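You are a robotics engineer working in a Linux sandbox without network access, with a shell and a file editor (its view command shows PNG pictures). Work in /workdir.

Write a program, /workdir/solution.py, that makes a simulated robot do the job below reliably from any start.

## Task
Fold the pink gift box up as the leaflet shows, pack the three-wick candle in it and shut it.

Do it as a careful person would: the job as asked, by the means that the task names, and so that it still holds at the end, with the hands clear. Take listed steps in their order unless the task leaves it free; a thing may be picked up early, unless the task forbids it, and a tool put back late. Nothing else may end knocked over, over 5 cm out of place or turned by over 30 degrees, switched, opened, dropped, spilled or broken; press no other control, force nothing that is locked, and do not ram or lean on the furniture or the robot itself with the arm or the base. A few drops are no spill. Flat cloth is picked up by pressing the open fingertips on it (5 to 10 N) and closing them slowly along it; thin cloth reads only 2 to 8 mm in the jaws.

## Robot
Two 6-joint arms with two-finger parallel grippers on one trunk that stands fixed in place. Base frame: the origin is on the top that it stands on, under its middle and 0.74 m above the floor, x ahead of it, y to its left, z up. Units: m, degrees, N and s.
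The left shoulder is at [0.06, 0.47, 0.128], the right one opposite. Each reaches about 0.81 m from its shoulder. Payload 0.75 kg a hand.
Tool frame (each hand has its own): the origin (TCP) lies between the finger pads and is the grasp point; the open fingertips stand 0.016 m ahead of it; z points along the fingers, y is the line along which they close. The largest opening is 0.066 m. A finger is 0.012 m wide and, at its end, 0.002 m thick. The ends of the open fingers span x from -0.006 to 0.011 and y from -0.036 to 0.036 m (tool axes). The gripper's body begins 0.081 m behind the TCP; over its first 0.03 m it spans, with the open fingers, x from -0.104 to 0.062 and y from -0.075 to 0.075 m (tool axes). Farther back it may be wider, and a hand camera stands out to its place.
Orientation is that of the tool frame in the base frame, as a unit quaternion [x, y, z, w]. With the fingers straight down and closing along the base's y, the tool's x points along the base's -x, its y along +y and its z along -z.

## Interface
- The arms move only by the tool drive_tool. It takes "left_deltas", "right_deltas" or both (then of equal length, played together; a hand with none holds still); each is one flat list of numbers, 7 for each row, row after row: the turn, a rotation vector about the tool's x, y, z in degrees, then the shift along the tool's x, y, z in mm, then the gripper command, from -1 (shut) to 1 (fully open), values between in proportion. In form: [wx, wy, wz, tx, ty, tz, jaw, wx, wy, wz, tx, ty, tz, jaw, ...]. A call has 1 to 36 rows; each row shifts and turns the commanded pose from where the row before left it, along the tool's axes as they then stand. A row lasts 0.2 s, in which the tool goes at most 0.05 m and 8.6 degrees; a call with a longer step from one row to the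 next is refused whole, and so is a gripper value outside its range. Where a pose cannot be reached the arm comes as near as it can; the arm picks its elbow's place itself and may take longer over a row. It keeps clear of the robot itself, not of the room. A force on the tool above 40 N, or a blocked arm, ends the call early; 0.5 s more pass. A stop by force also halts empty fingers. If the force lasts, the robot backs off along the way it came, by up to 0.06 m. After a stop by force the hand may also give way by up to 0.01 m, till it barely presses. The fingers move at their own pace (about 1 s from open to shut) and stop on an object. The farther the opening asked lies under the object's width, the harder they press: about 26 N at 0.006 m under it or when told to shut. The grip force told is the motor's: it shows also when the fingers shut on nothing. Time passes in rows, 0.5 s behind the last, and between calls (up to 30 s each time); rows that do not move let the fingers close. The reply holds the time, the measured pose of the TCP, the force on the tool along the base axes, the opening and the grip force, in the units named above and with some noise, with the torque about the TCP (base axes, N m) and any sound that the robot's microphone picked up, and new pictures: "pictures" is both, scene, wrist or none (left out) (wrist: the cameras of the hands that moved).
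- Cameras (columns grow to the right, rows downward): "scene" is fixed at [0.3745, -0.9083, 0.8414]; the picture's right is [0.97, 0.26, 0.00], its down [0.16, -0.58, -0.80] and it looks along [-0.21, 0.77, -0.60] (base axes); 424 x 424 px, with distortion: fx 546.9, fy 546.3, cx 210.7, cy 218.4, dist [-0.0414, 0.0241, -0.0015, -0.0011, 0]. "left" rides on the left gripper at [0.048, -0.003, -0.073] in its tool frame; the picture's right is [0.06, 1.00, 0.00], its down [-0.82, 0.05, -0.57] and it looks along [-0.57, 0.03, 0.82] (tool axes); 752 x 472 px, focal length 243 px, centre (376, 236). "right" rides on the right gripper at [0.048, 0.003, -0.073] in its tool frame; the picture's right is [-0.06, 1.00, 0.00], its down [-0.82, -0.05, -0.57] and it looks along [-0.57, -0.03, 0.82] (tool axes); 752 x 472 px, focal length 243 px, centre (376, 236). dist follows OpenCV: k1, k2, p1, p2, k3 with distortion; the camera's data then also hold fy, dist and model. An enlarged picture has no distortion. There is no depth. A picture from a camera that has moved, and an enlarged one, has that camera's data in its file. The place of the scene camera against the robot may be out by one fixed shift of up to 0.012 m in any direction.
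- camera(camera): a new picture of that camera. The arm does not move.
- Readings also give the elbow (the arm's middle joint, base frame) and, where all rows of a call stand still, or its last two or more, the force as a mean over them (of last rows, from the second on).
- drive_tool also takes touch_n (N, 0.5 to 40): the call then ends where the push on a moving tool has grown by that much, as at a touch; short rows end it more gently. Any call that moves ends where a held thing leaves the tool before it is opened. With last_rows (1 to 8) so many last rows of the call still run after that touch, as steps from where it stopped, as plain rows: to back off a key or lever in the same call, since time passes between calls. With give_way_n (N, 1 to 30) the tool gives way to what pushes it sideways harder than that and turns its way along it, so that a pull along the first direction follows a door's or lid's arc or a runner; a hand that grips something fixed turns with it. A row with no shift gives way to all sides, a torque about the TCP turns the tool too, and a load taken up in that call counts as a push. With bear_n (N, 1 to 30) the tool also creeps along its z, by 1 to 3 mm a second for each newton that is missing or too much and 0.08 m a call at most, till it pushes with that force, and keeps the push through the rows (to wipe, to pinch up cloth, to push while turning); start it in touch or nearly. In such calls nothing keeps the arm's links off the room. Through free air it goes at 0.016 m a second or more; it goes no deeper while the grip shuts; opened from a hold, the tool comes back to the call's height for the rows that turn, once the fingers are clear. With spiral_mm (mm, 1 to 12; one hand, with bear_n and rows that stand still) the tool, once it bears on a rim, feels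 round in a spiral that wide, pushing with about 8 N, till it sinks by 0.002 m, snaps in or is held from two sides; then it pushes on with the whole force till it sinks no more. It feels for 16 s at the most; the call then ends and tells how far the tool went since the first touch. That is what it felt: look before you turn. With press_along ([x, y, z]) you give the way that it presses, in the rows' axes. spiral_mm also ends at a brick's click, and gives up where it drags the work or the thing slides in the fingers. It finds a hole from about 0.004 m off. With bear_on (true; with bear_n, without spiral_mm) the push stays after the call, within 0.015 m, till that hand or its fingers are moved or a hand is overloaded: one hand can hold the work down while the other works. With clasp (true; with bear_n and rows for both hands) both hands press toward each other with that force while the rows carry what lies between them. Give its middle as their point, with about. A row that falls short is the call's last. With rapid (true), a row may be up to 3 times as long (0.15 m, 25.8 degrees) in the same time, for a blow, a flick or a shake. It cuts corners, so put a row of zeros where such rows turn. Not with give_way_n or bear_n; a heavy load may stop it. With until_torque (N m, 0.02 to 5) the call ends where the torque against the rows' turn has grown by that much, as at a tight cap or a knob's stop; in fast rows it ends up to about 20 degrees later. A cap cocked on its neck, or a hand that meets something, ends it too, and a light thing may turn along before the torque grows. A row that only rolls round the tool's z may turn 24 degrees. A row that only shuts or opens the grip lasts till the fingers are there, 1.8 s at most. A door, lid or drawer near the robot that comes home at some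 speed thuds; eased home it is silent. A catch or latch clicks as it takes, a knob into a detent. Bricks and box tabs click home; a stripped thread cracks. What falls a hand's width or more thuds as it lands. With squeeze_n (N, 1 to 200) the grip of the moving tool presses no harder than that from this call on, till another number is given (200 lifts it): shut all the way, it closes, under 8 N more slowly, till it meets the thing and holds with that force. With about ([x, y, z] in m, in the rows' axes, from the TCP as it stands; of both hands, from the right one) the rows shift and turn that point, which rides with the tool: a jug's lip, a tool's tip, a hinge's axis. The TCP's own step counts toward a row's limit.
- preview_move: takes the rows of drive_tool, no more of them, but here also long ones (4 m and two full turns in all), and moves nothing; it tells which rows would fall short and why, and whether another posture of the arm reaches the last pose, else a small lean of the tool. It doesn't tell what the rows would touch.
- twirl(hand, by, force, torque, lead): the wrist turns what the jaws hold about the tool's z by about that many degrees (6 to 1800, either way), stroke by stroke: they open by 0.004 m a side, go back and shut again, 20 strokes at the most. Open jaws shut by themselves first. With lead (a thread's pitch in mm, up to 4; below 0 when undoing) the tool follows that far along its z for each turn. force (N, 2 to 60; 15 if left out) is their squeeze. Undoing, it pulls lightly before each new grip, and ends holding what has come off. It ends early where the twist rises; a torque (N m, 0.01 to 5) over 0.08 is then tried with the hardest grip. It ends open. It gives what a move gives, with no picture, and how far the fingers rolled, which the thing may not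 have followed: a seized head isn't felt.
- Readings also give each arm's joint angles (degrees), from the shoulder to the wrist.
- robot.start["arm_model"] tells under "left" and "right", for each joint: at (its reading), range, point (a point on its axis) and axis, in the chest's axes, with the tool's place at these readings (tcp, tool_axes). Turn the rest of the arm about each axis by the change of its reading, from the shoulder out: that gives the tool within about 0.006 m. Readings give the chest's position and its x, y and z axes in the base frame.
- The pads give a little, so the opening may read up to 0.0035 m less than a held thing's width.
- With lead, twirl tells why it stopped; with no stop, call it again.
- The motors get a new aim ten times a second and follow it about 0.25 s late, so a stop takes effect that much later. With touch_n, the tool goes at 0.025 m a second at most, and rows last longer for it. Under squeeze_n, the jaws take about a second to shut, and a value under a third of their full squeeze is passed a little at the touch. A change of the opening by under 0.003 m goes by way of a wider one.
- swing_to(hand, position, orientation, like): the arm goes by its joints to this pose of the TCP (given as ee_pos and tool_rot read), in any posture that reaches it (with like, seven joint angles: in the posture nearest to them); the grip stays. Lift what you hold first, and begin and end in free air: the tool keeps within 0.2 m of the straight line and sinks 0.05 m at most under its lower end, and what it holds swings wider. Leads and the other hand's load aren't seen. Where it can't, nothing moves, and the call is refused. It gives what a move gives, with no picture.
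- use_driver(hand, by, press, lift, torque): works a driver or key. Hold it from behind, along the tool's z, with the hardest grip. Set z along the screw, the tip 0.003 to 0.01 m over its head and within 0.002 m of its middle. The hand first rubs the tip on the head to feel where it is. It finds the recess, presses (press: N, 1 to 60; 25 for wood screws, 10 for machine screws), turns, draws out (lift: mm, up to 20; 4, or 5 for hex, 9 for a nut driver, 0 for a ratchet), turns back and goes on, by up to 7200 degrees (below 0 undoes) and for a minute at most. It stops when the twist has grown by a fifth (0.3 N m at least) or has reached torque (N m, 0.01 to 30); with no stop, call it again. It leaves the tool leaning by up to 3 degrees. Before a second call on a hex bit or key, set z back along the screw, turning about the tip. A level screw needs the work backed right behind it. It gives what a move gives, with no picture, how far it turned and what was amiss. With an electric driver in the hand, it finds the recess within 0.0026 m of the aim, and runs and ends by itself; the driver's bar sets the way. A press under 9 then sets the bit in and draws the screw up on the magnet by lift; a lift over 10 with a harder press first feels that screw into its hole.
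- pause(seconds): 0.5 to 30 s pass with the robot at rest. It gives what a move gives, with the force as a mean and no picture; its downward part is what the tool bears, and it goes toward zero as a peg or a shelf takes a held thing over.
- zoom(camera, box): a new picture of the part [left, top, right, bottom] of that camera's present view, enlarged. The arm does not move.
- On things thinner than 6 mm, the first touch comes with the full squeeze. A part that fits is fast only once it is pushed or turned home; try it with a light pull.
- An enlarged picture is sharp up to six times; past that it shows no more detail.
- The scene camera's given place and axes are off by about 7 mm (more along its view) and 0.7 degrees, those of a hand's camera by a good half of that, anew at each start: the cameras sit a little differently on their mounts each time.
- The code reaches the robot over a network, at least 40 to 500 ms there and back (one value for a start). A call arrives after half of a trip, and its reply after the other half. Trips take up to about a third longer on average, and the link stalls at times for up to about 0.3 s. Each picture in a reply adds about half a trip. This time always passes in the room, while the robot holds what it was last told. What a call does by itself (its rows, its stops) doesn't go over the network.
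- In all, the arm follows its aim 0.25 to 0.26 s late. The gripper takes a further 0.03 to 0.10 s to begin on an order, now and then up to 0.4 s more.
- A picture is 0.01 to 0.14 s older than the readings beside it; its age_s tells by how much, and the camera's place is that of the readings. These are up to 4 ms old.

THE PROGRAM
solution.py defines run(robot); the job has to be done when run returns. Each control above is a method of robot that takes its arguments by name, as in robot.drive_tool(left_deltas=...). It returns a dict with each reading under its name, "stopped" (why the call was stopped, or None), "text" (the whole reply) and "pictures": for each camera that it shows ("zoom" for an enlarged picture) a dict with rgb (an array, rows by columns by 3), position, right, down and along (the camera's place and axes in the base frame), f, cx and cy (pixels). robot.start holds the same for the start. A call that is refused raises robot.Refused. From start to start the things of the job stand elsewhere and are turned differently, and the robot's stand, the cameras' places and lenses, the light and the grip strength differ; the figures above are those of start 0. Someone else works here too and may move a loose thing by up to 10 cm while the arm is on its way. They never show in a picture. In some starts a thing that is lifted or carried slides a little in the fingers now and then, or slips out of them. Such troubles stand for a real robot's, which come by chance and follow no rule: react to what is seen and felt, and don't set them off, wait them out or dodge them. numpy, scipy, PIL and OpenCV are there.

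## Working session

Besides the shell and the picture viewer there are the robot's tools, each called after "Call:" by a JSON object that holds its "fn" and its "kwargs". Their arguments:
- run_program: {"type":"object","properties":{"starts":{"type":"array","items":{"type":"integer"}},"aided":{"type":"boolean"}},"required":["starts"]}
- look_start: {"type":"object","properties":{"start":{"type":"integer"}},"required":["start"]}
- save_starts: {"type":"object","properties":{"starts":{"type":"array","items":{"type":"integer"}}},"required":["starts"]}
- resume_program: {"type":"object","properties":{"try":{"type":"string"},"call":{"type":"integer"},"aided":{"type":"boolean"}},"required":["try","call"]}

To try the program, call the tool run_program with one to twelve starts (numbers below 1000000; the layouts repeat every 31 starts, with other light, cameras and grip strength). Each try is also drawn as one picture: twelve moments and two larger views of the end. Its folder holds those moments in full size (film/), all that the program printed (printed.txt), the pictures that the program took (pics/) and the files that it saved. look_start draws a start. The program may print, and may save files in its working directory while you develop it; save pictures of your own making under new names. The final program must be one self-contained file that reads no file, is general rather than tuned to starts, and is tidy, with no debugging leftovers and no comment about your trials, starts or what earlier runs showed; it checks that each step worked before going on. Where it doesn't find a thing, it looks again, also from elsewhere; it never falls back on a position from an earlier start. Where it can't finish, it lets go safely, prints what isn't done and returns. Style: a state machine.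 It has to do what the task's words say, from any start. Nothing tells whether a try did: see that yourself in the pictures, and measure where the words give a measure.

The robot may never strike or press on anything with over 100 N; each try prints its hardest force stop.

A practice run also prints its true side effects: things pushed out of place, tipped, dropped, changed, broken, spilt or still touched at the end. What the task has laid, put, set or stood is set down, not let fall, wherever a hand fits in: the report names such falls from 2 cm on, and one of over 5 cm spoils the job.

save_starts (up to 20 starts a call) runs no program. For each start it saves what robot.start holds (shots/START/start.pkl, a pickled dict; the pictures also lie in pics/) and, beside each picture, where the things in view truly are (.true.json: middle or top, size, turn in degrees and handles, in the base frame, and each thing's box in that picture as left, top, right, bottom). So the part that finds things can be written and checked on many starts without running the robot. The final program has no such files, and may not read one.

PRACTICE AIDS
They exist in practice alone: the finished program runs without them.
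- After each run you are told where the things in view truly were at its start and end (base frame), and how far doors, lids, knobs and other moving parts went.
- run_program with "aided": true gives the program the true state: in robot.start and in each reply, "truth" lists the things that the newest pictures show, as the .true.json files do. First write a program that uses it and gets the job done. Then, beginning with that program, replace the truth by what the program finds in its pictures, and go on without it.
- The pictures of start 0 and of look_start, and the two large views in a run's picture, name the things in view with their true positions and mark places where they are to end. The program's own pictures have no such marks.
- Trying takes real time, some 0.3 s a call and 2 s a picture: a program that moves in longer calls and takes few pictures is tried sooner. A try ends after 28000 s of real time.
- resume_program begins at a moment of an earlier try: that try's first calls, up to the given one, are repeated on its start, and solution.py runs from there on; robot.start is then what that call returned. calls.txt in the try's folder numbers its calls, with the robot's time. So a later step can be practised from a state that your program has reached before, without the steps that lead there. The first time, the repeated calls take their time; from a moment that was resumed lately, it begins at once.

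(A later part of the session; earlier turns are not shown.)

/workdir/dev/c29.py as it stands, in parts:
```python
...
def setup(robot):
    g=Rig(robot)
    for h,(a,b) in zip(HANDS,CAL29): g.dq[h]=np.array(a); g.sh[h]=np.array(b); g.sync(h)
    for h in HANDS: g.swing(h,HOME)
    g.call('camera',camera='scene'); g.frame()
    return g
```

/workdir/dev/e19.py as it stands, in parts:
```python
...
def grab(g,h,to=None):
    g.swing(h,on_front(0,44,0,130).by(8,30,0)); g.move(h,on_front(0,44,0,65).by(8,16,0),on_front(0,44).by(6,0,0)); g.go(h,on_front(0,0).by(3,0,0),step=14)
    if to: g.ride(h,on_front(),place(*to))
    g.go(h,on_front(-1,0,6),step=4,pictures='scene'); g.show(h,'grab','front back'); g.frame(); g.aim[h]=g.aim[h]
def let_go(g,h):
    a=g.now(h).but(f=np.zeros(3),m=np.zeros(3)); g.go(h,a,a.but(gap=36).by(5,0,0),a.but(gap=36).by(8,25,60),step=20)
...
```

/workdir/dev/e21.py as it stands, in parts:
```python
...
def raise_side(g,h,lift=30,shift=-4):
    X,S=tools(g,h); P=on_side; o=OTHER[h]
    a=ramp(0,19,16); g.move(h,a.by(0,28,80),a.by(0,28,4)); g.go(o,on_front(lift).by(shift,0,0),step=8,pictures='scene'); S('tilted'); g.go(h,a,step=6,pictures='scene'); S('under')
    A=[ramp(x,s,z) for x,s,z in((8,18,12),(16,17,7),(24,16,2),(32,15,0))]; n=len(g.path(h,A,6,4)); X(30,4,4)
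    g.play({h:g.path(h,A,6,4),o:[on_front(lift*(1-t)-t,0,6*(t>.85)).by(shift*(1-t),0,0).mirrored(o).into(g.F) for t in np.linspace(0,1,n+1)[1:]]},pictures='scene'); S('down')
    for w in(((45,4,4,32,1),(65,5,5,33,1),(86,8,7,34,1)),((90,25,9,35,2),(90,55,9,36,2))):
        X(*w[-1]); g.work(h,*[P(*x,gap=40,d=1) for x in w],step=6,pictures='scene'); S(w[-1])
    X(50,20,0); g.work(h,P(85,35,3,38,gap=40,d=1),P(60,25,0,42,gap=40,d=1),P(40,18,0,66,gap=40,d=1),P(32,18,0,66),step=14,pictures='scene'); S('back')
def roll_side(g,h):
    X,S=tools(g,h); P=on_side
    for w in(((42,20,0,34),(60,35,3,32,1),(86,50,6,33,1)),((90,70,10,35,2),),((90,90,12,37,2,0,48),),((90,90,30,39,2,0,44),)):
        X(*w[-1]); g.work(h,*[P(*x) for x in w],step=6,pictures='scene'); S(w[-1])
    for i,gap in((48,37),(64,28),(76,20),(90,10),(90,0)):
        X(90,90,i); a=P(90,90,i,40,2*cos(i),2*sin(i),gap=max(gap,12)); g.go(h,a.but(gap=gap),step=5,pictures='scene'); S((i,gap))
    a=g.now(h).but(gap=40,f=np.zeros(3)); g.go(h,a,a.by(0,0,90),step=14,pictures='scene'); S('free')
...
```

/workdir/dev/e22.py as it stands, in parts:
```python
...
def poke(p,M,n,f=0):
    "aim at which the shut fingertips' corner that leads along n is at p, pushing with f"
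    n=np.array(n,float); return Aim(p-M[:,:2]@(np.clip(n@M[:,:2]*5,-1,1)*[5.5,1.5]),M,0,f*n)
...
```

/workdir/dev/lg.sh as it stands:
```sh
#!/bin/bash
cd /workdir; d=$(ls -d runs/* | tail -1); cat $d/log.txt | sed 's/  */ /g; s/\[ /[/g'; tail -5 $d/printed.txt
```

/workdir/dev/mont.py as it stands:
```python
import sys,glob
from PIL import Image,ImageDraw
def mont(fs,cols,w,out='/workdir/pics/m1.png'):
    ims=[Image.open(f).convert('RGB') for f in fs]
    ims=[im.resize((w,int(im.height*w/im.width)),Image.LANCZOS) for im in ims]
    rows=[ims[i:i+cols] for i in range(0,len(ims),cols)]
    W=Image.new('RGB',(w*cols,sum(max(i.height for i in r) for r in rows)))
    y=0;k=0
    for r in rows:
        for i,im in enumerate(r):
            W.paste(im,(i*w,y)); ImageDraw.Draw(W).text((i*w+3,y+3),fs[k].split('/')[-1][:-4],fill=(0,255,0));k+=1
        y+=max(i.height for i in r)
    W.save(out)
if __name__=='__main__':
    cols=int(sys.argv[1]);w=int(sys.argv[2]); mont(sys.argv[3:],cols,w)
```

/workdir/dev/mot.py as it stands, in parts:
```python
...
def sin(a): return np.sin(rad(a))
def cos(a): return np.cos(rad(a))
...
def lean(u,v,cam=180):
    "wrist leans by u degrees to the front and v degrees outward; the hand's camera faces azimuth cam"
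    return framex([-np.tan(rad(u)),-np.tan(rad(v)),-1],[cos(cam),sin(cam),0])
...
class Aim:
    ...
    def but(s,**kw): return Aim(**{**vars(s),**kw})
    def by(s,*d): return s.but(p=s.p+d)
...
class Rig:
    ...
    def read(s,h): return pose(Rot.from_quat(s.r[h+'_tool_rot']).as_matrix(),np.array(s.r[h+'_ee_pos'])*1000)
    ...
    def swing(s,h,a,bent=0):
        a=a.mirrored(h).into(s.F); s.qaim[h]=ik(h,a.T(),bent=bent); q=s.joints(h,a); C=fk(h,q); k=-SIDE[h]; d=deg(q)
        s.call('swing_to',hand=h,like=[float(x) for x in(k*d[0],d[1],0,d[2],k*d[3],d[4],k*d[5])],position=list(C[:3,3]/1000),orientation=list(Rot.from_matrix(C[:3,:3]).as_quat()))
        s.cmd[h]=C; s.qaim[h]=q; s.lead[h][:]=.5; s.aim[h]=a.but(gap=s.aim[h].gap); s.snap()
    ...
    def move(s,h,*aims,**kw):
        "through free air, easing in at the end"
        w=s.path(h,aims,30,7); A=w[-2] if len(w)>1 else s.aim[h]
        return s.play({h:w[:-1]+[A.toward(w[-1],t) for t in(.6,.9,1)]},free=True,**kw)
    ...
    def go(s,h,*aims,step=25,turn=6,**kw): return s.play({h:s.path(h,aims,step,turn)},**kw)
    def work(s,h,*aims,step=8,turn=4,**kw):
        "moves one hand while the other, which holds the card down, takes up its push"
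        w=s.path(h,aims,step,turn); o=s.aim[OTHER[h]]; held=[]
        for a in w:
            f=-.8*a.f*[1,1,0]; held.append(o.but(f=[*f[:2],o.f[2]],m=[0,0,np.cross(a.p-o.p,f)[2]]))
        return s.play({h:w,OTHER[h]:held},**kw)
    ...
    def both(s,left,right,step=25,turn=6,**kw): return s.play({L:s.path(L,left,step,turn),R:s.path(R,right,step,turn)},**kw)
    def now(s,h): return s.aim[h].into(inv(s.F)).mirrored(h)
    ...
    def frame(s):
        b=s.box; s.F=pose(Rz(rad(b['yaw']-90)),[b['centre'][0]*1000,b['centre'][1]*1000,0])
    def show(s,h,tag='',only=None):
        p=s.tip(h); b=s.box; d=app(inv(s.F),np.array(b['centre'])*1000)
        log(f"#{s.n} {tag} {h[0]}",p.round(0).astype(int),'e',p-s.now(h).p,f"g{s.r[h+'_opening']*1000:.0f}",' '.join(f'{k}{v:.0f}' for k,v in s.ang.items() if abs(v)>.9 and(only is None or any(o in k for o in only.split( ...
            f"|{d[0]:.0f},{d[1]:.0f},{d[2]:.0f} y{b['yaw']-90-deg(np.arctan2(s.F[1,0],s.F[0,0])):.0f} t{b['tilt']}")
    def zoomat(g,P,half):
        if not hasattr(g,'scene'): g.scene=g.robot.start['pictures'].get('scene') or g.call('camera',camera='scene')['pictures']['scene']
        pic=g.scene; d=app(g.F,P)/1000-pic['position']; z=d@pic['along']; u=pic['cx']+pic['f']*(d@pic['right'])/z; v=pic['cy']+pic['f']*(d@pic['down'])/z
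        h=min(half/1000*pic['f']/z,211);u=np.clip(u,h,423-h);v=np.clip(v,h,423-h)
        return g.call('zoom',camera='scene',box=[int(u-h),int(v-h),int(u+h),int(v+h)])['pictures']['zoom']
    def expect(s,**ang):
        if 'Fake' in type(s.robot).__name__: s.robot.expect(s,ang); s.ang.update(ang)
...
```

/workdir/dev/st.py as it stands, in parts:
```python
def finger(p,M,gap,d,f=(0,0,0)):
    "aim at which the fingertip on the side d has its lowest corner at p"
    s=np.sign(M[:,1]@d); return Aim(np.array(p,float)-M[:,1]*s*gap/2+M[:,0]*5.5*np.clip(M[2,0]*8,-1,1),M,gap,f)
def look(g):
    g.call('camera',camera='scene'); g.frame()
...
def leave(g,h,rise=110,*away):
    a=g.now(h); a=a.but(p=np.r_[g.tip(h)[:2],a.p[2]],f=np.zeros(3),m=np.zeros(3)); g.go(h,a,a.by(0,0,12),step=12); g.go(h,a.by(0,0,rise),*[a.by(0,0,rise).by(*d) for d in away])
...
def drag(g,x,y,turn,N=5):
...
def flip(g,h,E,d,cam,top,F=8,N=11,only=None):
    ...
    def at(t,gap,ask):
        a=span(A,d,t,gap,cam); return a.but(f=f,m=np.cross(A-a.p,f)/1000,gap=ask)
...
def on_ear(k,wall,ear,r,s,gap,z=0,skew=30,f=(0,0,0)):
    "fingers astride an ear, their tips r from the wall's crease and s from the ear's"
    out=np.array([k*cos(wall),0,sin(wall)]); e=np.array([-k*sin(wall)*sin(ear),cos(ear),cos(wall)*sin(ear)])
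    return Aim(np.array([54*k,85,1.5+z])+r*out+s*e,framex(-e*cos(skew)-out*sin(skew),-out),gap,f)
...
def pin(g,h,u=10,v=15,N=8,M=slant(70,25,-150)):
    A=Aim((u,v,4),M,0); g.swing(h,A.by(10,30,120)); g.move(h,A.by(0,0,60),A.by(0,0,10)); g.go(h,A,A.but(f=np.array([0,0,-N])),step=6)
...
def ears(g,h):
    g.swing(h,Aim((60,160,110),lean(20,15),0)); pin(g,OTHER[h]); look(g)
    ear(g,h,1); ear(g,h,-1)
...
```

View /workdir/pics/m1.png

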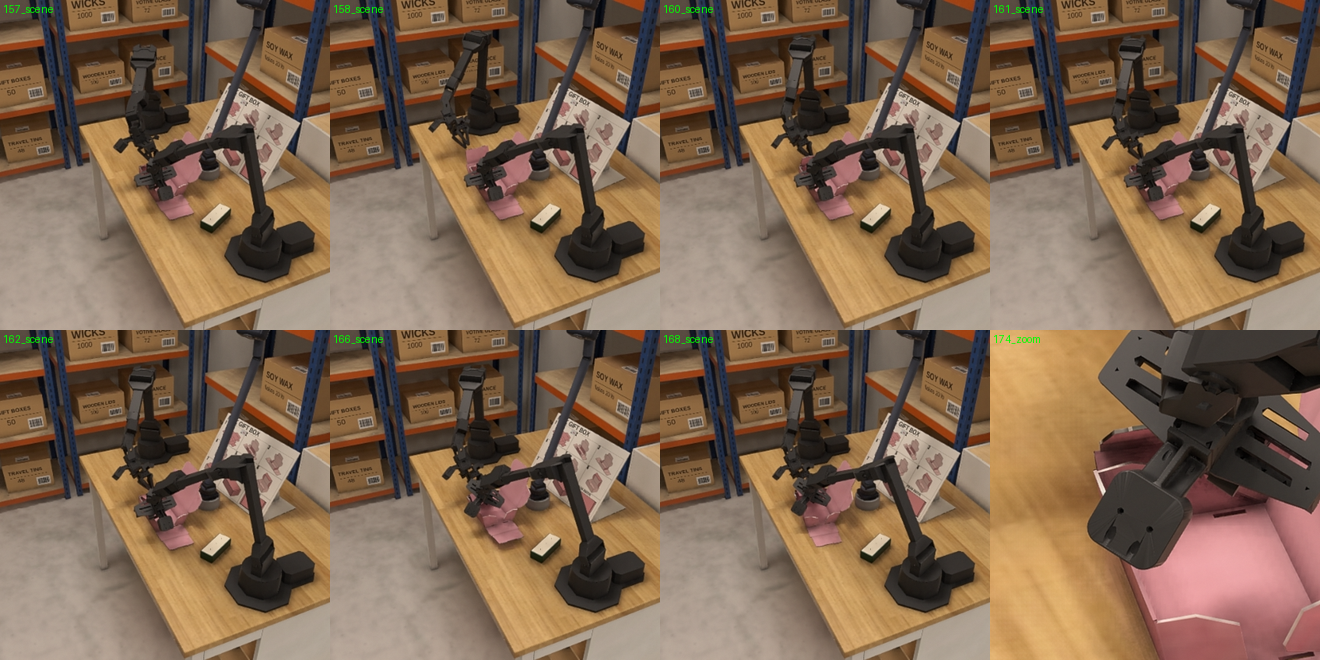

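```bash
cd /workdir/dev
cat > e23.py <<'E'
def wall(g,h,k):
    name='front' if k>0 else 'back'; ear=name[0]+'ear'+TAG[h]; X=lambda w,e:g.expect(**{name:w,ear:e}); o=OTHER[h]
    z=flip(g,h,(74*k,134),(0,1),180,38,F=4.5,N=8); X(0,20)
    B=lambda t:np.interp(t,(0,30,90,135,153),(48,43,0,-25,-35))
    P=lambda t,gap=0,f=2:on_ear(k,t,B(t),24,14,gap,z,26.5-k/2,f=(0,0,-f*(t>10)))
    E=lambda v,w:finger((78*k,v,z+w),P(0).M,32,(0,1,0))
    g.swing(h,E(160,60),-1)
    pin(g,o,5,0,7); look(g)
    g.move(h,E(150,6)); g.go(h,E(142,2),E(120,2.5),step=5); X(0,45); g.go(h,P(0,20),step=5)
    g.go(h,P(0),step=10,pictures='scene'); g.show(h,'pinch')
    leave(g,o,90,(40,160,40))
    X(135,B(135)); g.go(h,*[P(t) for t in(15,30,45,60,75,90,105,120,130)],P(138,f=4),step=6,turn=4,pictures='scene'); g.show(h,138); g.frame()
    M=lean(8*k,20,270 if k>0 else 220)
    def Q(t,f=0,off=0):
        n=np.array([-k*sin(t),0,cos(t)]); return poke(np.array([54*k+45*k*cos(t),35,1.5+45*sin(t)])-n*(1.5+off),M,n).but(f=np.array([0,0,-f]))
    g.swing(o,Q(136,0,90).by(0,40,20)); g.move(o,Q(136,0,12)); g.go(o,Q(138,3),step=5)
    a=g.now(h).but(f=np.zeros(3),gap=24); g.go(h,a,a.by(*a.M[:,2]*-35),a.by(*a.M[:,2]*-45).by(0,0,40),step=12)
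    for t,f in((150,6),(156,10),(162,13),(166,16)):
        X(t,-45); ok=g.go(o,Q(t,f),step=4,pictures='scene'); g.show(o,f"press {t} {f} {g.r[o+'_ft_force']}")
        if not ok or np.linalg.norm(g.r[o+'_ft_force'])>33: break
    X(90,-25); g.go(o,Q(150,3),*[Q(t,1) for t in(135,120,105)],Q(90),Q(80,0,8),step=8); g.go(o,Q(80,0,12).by(0,30,40),Q(80,0,12).by(0,120,70)); look(g); g.show(o,'free')
def upright(g,h):
    w=g.ang['back']; M=lean(0,45,200); a=Aim((-54-115*cos(w)-25,108,115*sin(w)),M,0)
    g.move(h,a.by(70,70,0),a.by(0,60,0),a); g.expect(back=94,lid=12); g.work(h,Aim((-50,108,115),M,0,(.3,0,0)),Aim((-20,108,112),M,0,(.7,0,0)),pictures='scene'); g.show(h,'push')
    g.expect(back=87,lid=0); g.work(h,Aim((-70,108,115),M,0),step=8); g.go(h,Aim((-70,165,120),M,0),Aim((0,200,120),M,0),pictures='scene'); g.show(h,'free')
def run(robot):
    g=setup(robot); drag(g,190,-10,8)
    wall(g,R,1); grab(g,R,(245,-20,48)); let_go(g,R); look(g); wall(g,R,-1)
    grab(g,R,(215,0,0)); g.swing(L,Aim((60,160,110),lean(20,15),0)); ear(g,L,1); ear(g,L,-1); let_go(g,R)
    ears(g,R); upright(g,R); raise_side(g,R); g.frame(); roll_side(g,R)
    g.zoomat((0,-88,40),110)
    if g.ang['outerR']<80 and 'Fake' not in type(robot).__name__: return
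    let_go(g,L); g.swing(L,Aim((30,200,120),lean(10,40),0)); look(g); grab(g,R,(215,0,0)); raise_side(g,L,20,0); g.frame(); roll_side(g,L); let_go(g,R); g.zoomat((0,0,40),160)
def ear(g,h,k):
    name='fb'[k<0]+'ear'+TAG[h]; w=g.ang['front' if k>0 else 'back']; up=np.array([k*cos(w),0,sin(w)]); n=np.array([-k*sin(w),0,cos(w)]); y=np.array([0,1.,0])
    def P(b,f=0,s=34,c=5):
        m=y*sin(b)-n*cos(b); at=lambda *x:np.interp(b,(0,75,150),x)
        M=lean(at(20,5,-10),at(15,22,14)) if k>0 else lean(at(8,24,30),at(38,31,20),at(220,203,180))
        return Aim(np.array([54*k,85,1.5])+22*up+s*(y*cos(b)+n*sin(b))+c*m,M,0,-f*m*[1,1,0])
    if k>0: g.move(h,P(-35,s=38,c=20).by(0,0,60),P(-35,s=38,c=15))
    else: g.move(h,P(-35,s=85,c=0).by(60,20,30),P(-35,s=75,c=18).by(0,0,10),P(-35,s=40,c=15))
    for bb in((-30,0,30,60,90,115,135,150 if k>0 else 160),):
        g.expect(**{name:bb[-1]}); g.work(h,*[P(b,.7) for b in bb],step=9,pictures='scene'); g.show(h,'over','ear front back')
    g.expect(**{name:85}); g.work(h,P(120),P(90),P(80,c=22),step=14); g.go(h,P(80,c=40).by(0,0,50),pictures='scene'); g.show(h,'free','ear front back')
E
./mk.sh mot.py geo.py c29.py st.py e19.py e20.py e21.py e22.py e23.py; ./dr.sh q
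```

```text
  swing left [-51. -19. 123.  -9.  60. -46.]
  swing right [ 48. -17. 121.  11.  66.  45.]
  swing left [-64.   3. 104.  -3.  62. -62.]
  swing right [ 62.  -1. 109.   4.  66.  61.]
  swing right [56. 15. 98.  4. 64. 47.]
  swing right [  31.   19.  106. -131.  -75.  172.]
  swing left [ -68.    8.  101.  -17.   47. -106.]
#28 line 458 wall r:lim5=6
#29 line 458 wall r:lim5=7
#30 line 458 wall r:lim5=6
#31 line 459 wall r:lim5=6
#35 line 461 wall r:cam/table=12
  swing left [ -57.    7.  102.  -17.   53. -148.]
  swing right [ 55.   6. 102.  21.  55. 128.]
  swing right [ 53.  11. 103.   6.  66.   3.]
  swing right [  26.    6.  128. -116.  -53.  -55.]
  swing left [ -73.    9.  100.    7.   43. -163.]
#75 line 224 leave l:lim5=3
  swing left [-92.  24.  77.  22.  69. 176.]
#79 line 465 wall l:lim5=-5 l:rail/mast=9 l:wrist/mast=7 l:jump=-360
#80 line 465 wall l:jump=-359 l:lim5=-5
#82 line 468 wall l:jump=-358 l:lim5=-5
#83 line 468 wall l:jump=-358 l:lim5=-5
#84 line 468 wall l:jump=-358 l:lim5=-5
#85 line 468 wall l:lim5=-5
#86 line 470 wall l:lim5=-5 l:jump=-360 l:rail/lid=-15 l:motor/lid=-5 l:shank/lid=-6 l:rail/tuck=-15 l:motor/tuck=-6 l:wrist/tuck=2 l:motor/wingL=2
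#87 line 470 wall l:lim5=-3 l:rail/mast=-28 l:wrist/mast=-22 l:motor/mast=-15 l:cam/mast=-3 l:f+/mast=-1
  swing right [48. 35. 57. 25. 88. 90.]
  swing left [-44.   8. 104. -23.  71. -32.]
#96 line 492 ear l:shank/fearL=-5
#99 line 490 ear l:rail/wingL=-6
#100 line 492 ear l:cam/lid=4 l:cam/wingL=4
  swing right [ 41.  10. 101.  24.  76.  32.]
  swing left [ -57.    4.  105.  -16.   47. -138.]
#111 line 492 ear r:shank/fearR=-5
#114 line 490 ear r:rail/wingR=-6
#115 line 492 ear r:cam/lid=4 r:cam/wingR=4
#119 line 473 upright l:rail/lid=3 l:rail/wingL=3
#120 line 474 upright r:shank/wingR=-6
  swing left [-34. -14. 135. -47.  50.  -3.]
  swing right [ 54.   6. 102.  18.  53. 137.]
calls 166 time 365
```

```bash
cd /workdir/dev; python3 - <<'E'
s=open('e23.py').read()
a=s.index("    M=lean(8*k,20,270 if"); b=s.index("def upright")
s=s[:a]+'''    def Q(t,M,f=0,off=0):
        n=np.array([-k*sin(t),0,cos(t)]); return poke(np.array([54*k+45*k*cos(t),48,1.5+45*sin(t)])-n*(1.5+off),M,n).but(f=np.array([0,0,-f]))
    Mo=lean(5,20,200) if k>0 else lean(8,16,170); Mh=lean(10*k,24,250)
    g.swing(o,Q(136,Mo).by(20,60,100)); g.move(o,Q(136,Mo,0,12)); g.go(o,Q(138,Mo,3),step=5)
    a=g.now(h).but(f=np.zeros(3),gap=24); g.go(h,a,a.by(*a.M[:,2]*-35),a.by(*a.M[:,2]*-45).by(0,0,60),step=12)
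    for t,f in((150,6),(158,11)):
        X(t,-45); g.go(o,Q(t,Mo,f),step=4,pictures='scene'); g.show(o,f"press {t} {f} {g.r[o+'_ft_force']}")
    g.swing(h,Q(150,Mh).by(0,50,100)); g.move(h,Q(150,Mh,0,10))
    for t,f in((160,5),(165,11)):
        X(t,-45); g.both(*[[Q(t,Mo,11) if x==o else Q(t,Mh,f)] for x in HANDS],step=4,pictures='scene'); g.show(h,f"press {t} {f} {g.r[o+'_ft_force']} {g.r[h+'_ft_force']}")
    g.both(*[[Q(150,Mo if x==o else Mh,3)] for x in HANDS],step=4); leave(g,o,80,(60,120,40))
    M=lambda t:lean(k*np.interp(t,(95,150),(22 if k>0 else 36,10)),np.interp(t,(95,150),(10,24)),250)
    X(92,-25); g.go(h,*[Q(t,M(t),1) for t in(135,120,105)],Q(92,M(92)),Q(85,M(85),0,12),step=8); g.go(h,Q(85,M(85),0,20).by(0,10,50)); look(g); g.show(h,'free')
'''+s[b:]
s=s.replace("g.move(h,P(-35,s=85,c=0).by(60,20,30),P(-35,s=75,c=18).by(0,0,10),P(-35,s=40,c=15))","g.move(h,P(0,s=90,c=22).by(60,0,30),P(-20,s=90,c=22).by(0,0,10),P(-35,s=65,c=15),P(-35,s=40,c=12))")
s=s.replace("at=lambda *x:np.interp(b,(0,75,150),x)\n        M=lean(at(20,5,-10),at(15,22,14)) if k>0 else lean(at(8,24,30),at(38,31,20),at(220,203,180))","at=lambda *x:np.interp(b,(-35,0,75,150),x)\n        M=lean(at(24,20,5,-10),at(15,15,22,14)) if k>0 else lean(at(0,8,24,33),at(50,38,31,20),at(225,220,203,180))")
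open('e23.py','w').write(s)
E
./mk.sh mot.py geo.py c29.py st.py e19.py e20.py e21.py e22.py e23.py; ./dr.sh q | tail -n +11
```

```text
#31 line 459 wall r:lim5=6
#35 line 461 wall r:cam/table=12
  swing left [-61.  -3. 112. -13.  51. -80.]
  swing right [ 54.   2. 108.  27.  62. 106.]
  swing right [ 55.   6. 102.  21.  55. 128.]
#54 line 325 grab r:shank/front=-5
  swing right [ 53.  11. 103.   6.  66.   3.]
  swing right [  26.    6.  128. -116.  -53.  -55.]
  swing left [ -73.    9.  100.    7.   43. -163.]
#80 line 224 leave l:lim5=3
  swing left [ -80.    3.  104.    5.   52. -118.]
#84 line 465 wall l:d405/tuck=-3
#85 line 465 wall l:d405/tuck=-12
#86 line 466 wall l:d405/tuck=-12
  swing right [45. 12. 95. 26. 67. 55.]
#96 line 474 wall r:jump=-16 r:sing=9 r:rail/lid=8
  swing right [48. 35. 57. 25. 88. 90.]
#101 line 325 grab r:shank/front=-5
  swing left [-44.   8. 104. -23.  71. -32.]
#106 line 496 ear l:cam/lid=4 l:shank/fearL=-6 l:cam/wingL=4
#109 line 494 ear l:jump=-21 l:elbow=-157
#110 line 496 ear l:jump=-19 l:cam/lid=5 l:cam/wingL=5
  swing right [ 41.  10. 101.  24.  76.  32.]
  swing left [ -57.    4.  105.  -16.   47. -138.]
#117 line 325 grab l:shank/front=-5
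#121 line 496 ear r:cam/lid=5 r:shank/fearR=-6 r:cam/wingR=4
#124 line 494 ear r:jump=-21 r:elbow=-157
#125 line 496 ear r:jump=-19 r:cam/lid=5 r:cam/wingR=5
#129 line 477 upright l:rail/lid=3 l:rail/wingL=3
#130 line 478 upright r:shank/wingR=-6
  swing left [-34. -14. 135. -47.  50.  -3.]
  swing right [ 54.   6. 102.  18.  53. 137.]
#155 line 325 grab r:shank/front=-5
calls 176 time 387
```

```bash
cd /workdir/dev; sed -i 's/else lean(8,16,170); Mh/else lean(-6,16,205); Mh/; s/lean(at(0,8,24,33),at(50,38,31,20),at(225,220,203,180))/lean(at(2,8,24,33),at(40,38,31,20),at(235,220,203,180))/; s/P(0,s=90,c=22).by(60,0,30),P(-20,s=90,c=22).by(0,0,10),P(-35,s=65,c=15)/P(0,s=78,c=22).by(60,0,30),P(0,s=76,c=22).by(0,0,10),P(-35,s=70,c=12)/' e23.py; ./mk.sh mot.py geo.py c29.py st.py e19.py e20.py e21.py e22.py e23.py; ./dr.sh | tail -n +6 | grep -v shank
```

```text
#80 line 224 leave l:lim5=3
#96 line 474 wall r:jump=-16 r:sing=9 r:rail/lid=8
#109 line 494 ear l:jump=-19 l:rail/wingL=3
#110 line 496 ear l:cam/lid=5 l:cam/wingL=5
#124 line 494 ear r:jump=-19 r:rail/wingR=3
#125 line 496 ear r:cam/lid=5 r:cam/wingR=5
#129 line 477 upright l:rail/lid=3 l:rail/wingL=3
calls 176 time 387
```

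Call:
{"fn": "run_program", "kwargs": {"starts": [29], "aided": true}}

```text
start 29: the program ran to its end; ended at 379 s after 177 calls; force stops 1, the hardest at 44 N; side effects: gift mailer front is still touched; picture: runs/061_start29/film.png
truly, at the start (base frame, m): pink gift box middle [0.222, -0.014, 0.002], turned 89.0 degrees; three-wick candle middle [0.108, 0.269, 0.017], turned 28.0 degrees; pink gift box inside top [0.218, -0.014, 0.003], turned 89.0 degrees; pink gift box left front ear middle [0.3, -0.123, 0.002], turned to -0.0 degrees (shut 90.0, open 0.0); pink gift box front wall middle [0.302, -0.014, 0.002], turned to 0.0 degrees (shut 90.0, open 0.0); pink gift box left outer wall middle [0.22, -0.129, 0.002], turned to -0.0 degrees (shut 90.0, open 0.0); pink gift box left wall top middle [0.22, -0.158, 0.002], turned to 0.0 degrees (shut 90.0, open 0.0); pink gift box right front ear middle [0.302, 0.094, 0.002], turned to -0.0 degrees (shut 90.0, open 0.0); pink gift box left inner wall middle [0.22, -0.188, 0.002], turned to 0.0 degrees (shut 90.0, open 0.0); pink gift box left back ear middle [0.141, -0.121, 0.002], turned to 0.0 degrees (shut 90.0, open 0.0); pink gift box right outer wall middle [0.223, 0.101, 0.002], turned to -0.0 degrees (shut 90.0, open 0.0); pink gift box back wall middle [0.141, -0.013, 0.002], turned to -0.0 degrees (shut 90.0, open 0.0); pink gift box right inner wall middle [0.223, 0.161, 0.002], turned to 0.0 degrees (shut 90.0, open 0.0); pink gift box right wall top middle [0.223, 0.131, 0.002], turned to 0.0 degrees (shut 90.0, open 0.0); pink gift box right back ear middle [0.143, 0.096, 0.002], turned to 0.0 degrees (shut 90.0, open 0.0); pink gift box left lid wing middle [0.06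, -0.108, 0.002], turned to 0.0 degrees (shut 90.0, open 0.0)
truly, at the end (base frame, m): pink gift box middle [0.24, 0.079, 0.006], turned 178.0 degrees; three-wick candle middle [0.108, 0.269, 0.017], turned 28.0 degrees; pink gift box inside top [0.24, 0.074, 0.008], turned 178.0 degrees; pink gift box front wall middle [0.242, 0.135, 0.037], turned to 80.0 degrees (shut 90.0, open 0.0); pink gift box right front ear middle [0.137, 0.149, 0.035], turned to -27.1 degrees (shut 90.0, open 0.0); pink gift box back wall middle [0.238, 0.022, 0.028], turned to 88.7 degrees (shut 90.0, open 0.0); pink gift box right outer wall middle [0.125, 0.083, 0.007], turned to 1.0 degrees (shut 90.0, open 0.0); pink gift box left front ear middle [0.347, 0.144, 0.035], turned to -35.0 degrees (shut 90.0, open 0.0); pink gift box left back ear middle [0.342, 0.006, 0.025], turned to -32.9 degrees (shut 90.0, open 0.0); pink gift box lid middle [0.238, 0.019, 0.107], turned to 6.2 degrees (shut 90.0, open 0.0); pink gift box right wall top middle [0.095, 0.084, 0.007], turned to 0.3 degrees (shut 90.0, open 0.0); pink gift box left outer wall middle [0.355, 0.074, 0.007], turned to 0.2 degrees (shut 90.0, open 0.0); pink gift box right lid wing middle [0.142, 0.022, 0.108], turned to 0.0 degrees (shut 90.0, open 0.0); pink gift box right back ear middle [0.132, 0.014, 0.025], turned to -29.1 degrees (shut 90.0, open 0.0); pink gift box left lid wing middle [0.332, 0.025, 0.108], turned to 31.2 degrees (shut 90.0, open 0.0); pink gift box left inner wall middle [0.414, 0.072, 0.007], turned to -0.0 degrees (shut 90.0, open 0.0)
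truly, parts that move: pink gift box left front ear turns from 90 (shut) to 0 (open) degrees: -0 at the start, -71 to 57.3 on the way, -35 at the end; pink gift box front wall turns from 90 (shut) to 0 (open) degrees: 0 at the start, 0 to 159.5 on the way, 80 at the end; pink gift box left outer wall turns from 90 (shut) to 0 (open) degrees: -0 at the start, -0.2 to 2.3 on the way, 0.2 at the end; pink gift box left wall top turns from 90 (shut) to 0 (open) degrees: 0 at the start, 0 to 0.5 on the way, 0.3 at the end; pink gift box right front ear turns from 90 (shut) to 0 (open) degrees: -0 at the start, -69.8 to 0.3 on the way, -27.1 at the end; pink gift box left inner wall turns from 90 (shut) to 0 (open) degrees: 0 at the start, 0 to 0 on the way, -0 at the end; pink gift box left back ear turns from 90 (shut) to 0 (open) degrees: 0 at the start, -66.2 to 47.8 on the way, -32.9 at the end; pink gift box right outer wall turns from 90 (shut) to 0 (open) degrees: -0 at the start, -0.1 to 2.4 on the way, 1 at the end
```

```bash
cd /workdir; dev/lg.sh | grep -vE "level|shut|pinch| top r" | cut -c1-170 | tail -64
```

```text
#8 dragged [9.4, -11.4, 10.9] l [15 126 2] e [7.8 0.9 -1.5] g0 |10,-2,2 y-3 t0
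#8 dragged [-0.4, -8.1, 8.7] r [-7 132 2] e [0.7 6.9 -1.5] g0 |10,-2,2 y-3 t0
[199. -11.] 5.0
#23 free r [73 113 62] e [-0.2 1.2 -5.8] g66 fearR4 |0,0,2 y-0 t0
 #29 F r [-5. -22. 16.]
#32 free r [73 118 62] e [0.3 -0.2 -5.7] g66 fearR17 |0,0,2 y0 t0
 #38 F r [-4. -22. 16.]
#41 free r [73 119 62] e [-0.1 0.3 -5.7] g66 fearR26 |0,0,2 y0 t0
#49 free r [75 109 66] e [-0.8 0.7 -1.4] g66 fearR26 |0,0,2 y0 t0
#62 138 r [39 97 22] e [-1. -0.1 1.2] g2 fearL-3 fearR-26 front138 |-1,-2,2 y2 t0
#67 press 150 6 [5.6, -1.1, 15.9] l [26 50 27] e [4.5 1.8 2. ] g0 fearL-10 fearR-12 front142 |-0,-1,2 y0 t0
#68 press 158 11 [7.6, -2.7, 20.8] l [24 50 24] e [5.6 1.8 4.8] g0 fearL-20 fearR-21 front146 |-0,-1,2 y0 t0
#71 press 160 5 [5.7, -5.3, 12.7] [5.5, 6.6, 14.1] r [14 45 20] e [1.9 2.7 -0.4] g0 fearL-53 fearR-54 front157 |-1,-1,2 y0 t0
#72 press 165 11 [6.9, -2.9, 19.4] [1.7, 9.0, 20.2] r [13 46 18] e [2.5 3.2 1.2] g0 fearL-70 fearR-71 front160 |-1,-1,1 y0 t0
#78 free r [95 58 82] e [2.1 -1.6 -10.3] g0 fearL-35 fearR-36 front93 |0,0,2 y0 t0
#83 grab r [54 41 27] e [0.1 2.6 -1.5] g2 front90 |-0,-3,2 y1 t0
#96 free r [-75 108 63] e [-1.2 -0.5 -4.4] g66 fearL-35 fearR-36 front90 bearR18 |0,0,2 y-0 t0
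#109 138 r [-42 101 22] e [-1.7 3. 0.6] g2 fearL-35 fearR-36 front90 bearR-12 back136 |1,-1,2 y-0 t0
#114 press 150 6 [-2.0, -7.4, 13.2] l [-28 49 26] e [-7.3 3.1 0.7] g0 fearL-35 fearR-36 front90 bearL-6 bearR-12 back140 |1,-1,2 y-1 t0
#115 press 158 11 [0.2, -13.6, 19.6] l [-26 48 24] e [-8.5 3.6 3.6] g0 fearL-35 fearR-36 front90 bearL-15 bearR-16 back144 |1,-1,2 y-1 t0
#118 press 160 5 [0.5, -10.6, 17.3] [-2.9, -5.3, 15.8] r [-20 46 23] e [-4.8 2.3 2.9] g0 fearL-35 fearR-36 front90 bearL-42 bearR-42 back153 |1,-0,2 y-1 t0
#119 press 165 11 [0.6, -12.0, 16.5] [-4.8, -2.5, 19.1] r [-18 46 18] e [-5.1 2.6 1.5] g0 fearL-35 fearR-36 front80 bearL-66 bearR-66 back160 lid-9 |1,-0,2 y-1 t0
#125 free r [-86 53 94] e [0.9 -1.6 0.8] g0 fearL-35 fearR-36 front80 bearL-34 bearR-34 back94 |0,0,2 y-0 t0
#130 grab r [52 45 20] e [-1.8 7.2 -8.9] g0 front80 back94 |91,71,2 y-267 t0
#133 over l [14 102 110] e [-23.1 43.7 82.9] g0 fearL-34 fearR-36 front80 bearL-34 bearR-34 back94 |0,0,2 y-360 t0
#135 free l [15 182 152] e [-16.9 51.9 74.6] g0 fearL-34 fearR-36 front80 bearL-34 bearR-34 back94 |0,0,2 y-360 t0
#137 over l [39 163 137] e [74.9 108.5 114.8] g0 fearL-34 fearR-36 front80 bearL-34 bearR-34 back94 |0,0,2 y-360 t0
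#139 free l [54 245 184] e [79.9 115.1 111.9] g0 fearL-34 fearR-36 front80 bearL-34 bearR-34 back94 |0,0,2 y-360 t0
 #145 F l [-8. 35. 11.]
 #146 F l [4. 20. 30.]
#146 grab l [67 92 27] e [13.4 54.2 -1.5] g6 front85 back110 |37,40,6 y51 t5
STOPPED 147 stopped in row 10 (right hand): the force on the tool passed its limit at 44 N (the readings are from after the stop); the commanded pose is now the measured 
 #148 F r [15. -21. 13.]
#148 over r [64 114 55] e [29.3 56.3 29.7] g0 fearL-32 fearR-36 front83 bearL-34 bearR-34 back97 |27,-22,17 y23 t15
#150 free r [43 120 60] e [13.6 -10.5 -16.1] g0 fearL-27 fearR-35 front87 bearL-33 bearR-34 back90 |11,18,2 y-15 t0
STOPPED 151 stopped in row 15 (right hand): the arm was blocked; the commanded pose is now the measured one
#152 over r [2 149 84] e [40.1 94.1 60.2] g0 fearL-27 fearR-35 front87 bearL-33 bearR-33 back90 |11,17,2 y-14 t1
#154 free r [1 150 86] e [28.3 20.2 12.2] g0 fearL-27 fearR-35 front87 bearL-33 bearR-33 back90 |11,17,3 y-14 t1
#156 push r [35 135 116] e [55.3 27.3 3.5] g0 fearL-27 fearR-35 front87 bearL-33 bearR-33 back90 wingR31 lid6 tuck3 |8,18,3 y-15 t1
#158 free r [20 231 123] e [19.6 30.9 3.4] g0 fearL-27 fearR-35 front87 bearL-33 bearR-33 back90 wingR31 lid6 tuck3 |8,17,3 y-15 t1
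#160 tilted r [27 229 93] e [11.5 33.3 68.8] g50 fearR-35 front68 bearR-33 back89 |33,31,31 y36 t19
#161 under r [27 229 93] e [11.2 61.2 72.4] g50 fearR-35 front68 bearR-33 back89 |33,29,31 y36 t19
#162 down r [41 187 95] e [25.1 33.6 29.2] g50 fearR-35 front78 bearR-33 back89 |28,32,9 y38 t7
#163 (86, 8, 7, 34, 1) r [40 146 93] e [35.5 75.6 -13.5] g40 fearR-35 front79 bearR-33 back89 |29,31,8 y37 t7
#164 (90, 55, 9, 36, 2) r [42 138 87] e [39.5 105.7 3.9] g40 fearR-35 front79 bearR-33 back89 |29,31,8 y37 t6
#165 back r [19 255 120] e [8. 54.5 52.6] g50 fearR-35 front79 bearR-33 back89 |30,32,8 y38 t6
#167 (86, 50, 6, 33, 1) r [-136 148 35] e [-138.6 61.1 -39.1] g50 fearR-35 front80 bearR-33 back89 |-0,1,7 y0 t6
#168 (90, 70, 10, 35, 2) r [-119 136 12] e [-121.9 63.7 -48.6] g50 fearR-35 front80 bearR-33 back89 |-0,1,7 y0 t6
#169 (90, 90, 12, 37, 2, 0, 48) r [-114 139 1] e [-117.1 70.7 -45.5] g48 fearR-35 front80 bearR-33 back89 |-2,3,7 y-1 t6
#170 (90, 90, 30, 39, 2, 0, 44) r [-113 144 -13] e [-115.6 74.9 -49. ] g44 fearR-35 front80 bearR-33 back89 |-4,5,7 y-1 t5
#171 (48, 37) r [-111 145 -11] e [-113.2 73.4 -37.8] g38 fearR-35 front80 bearR-33 back89 |-4,5,7 y-1 t5
#172 (64, 28) r [-105 144 -8] e [-107.7 67.5 -29.2] g29 fearR-35 front80 bearR-33 back89 |-4,6,7 y-1 t5
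#173 (76, 20) r [-104 141 -7] e [-106.5 61.6 -24.1] g22 fearR-35 front80 bearR-33 back89 |-4,6,7 y-1 t5
#174 (90, 10) r [-102 140 -4] e [-104.8 54.3 -19.4] g12 fearR-35 front80 bearR-33 back89 |-4,6,7 y-1 t5
#175 (90, 0) r [-101 139 -2] e [-104.1 53.8 -17.6] g6 fearR-35 front80 bearR-33 back89 |-4,6,7 y-1 t5
#176 free r [-161 178 39] e [-163.7 92.8 -66.5] g40 fearR-35 front80 bearR-33 back89 |-4,6,6 y-1 t5
```

```bash
cd /workdir; d=runs/061_start29; ls $d/pics/*.png | sed -n 28,40p | tr '\n' ' '; sed -n 124,131p $d/calls.txt; ls $d/film; python3 dev/mont.py 3 424 $d/pics/13[0-9]_scene.png $d/pics/14[0-5]_scene.png
```

```text
runs/061_start29/pics/105_scene.png runs/061_start29/pics/108_scene.png runs/061_start29/pics/114_scene.png runs/061_start29/pics/118_scene.png runs/061_start29/pics/123_scene.png runs/061_start29/pics/128_scene.png runs/061_start29/pics/129_scene.png runs/061_start29/pics/132_scene.png runs/061_start29/pics/133_scene.png runs/061_start29/pics/139_scene.png runs/061_start29/pics/144_scene.png runs/061_start29/pics/147_scene.png runs/061_start29/pics/149_scene.png 124 246.2 s drive_tool
125 246.5 s camera
126 249.1 s swing_to
127 251.3 s drive_tool
128 253.6 s drive_tool
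129 257.1 s drive_tool
130 258.4 s drive_tool
131 263.9 s swing_to
00_0s.png
01_60s.png
02_93s.png
03_155s.png
04_225s.png
05_277s.png
06_308s.png
07_335s.png
08_357s.png
09_365s.png
10_368s.png
11_379s.png
```

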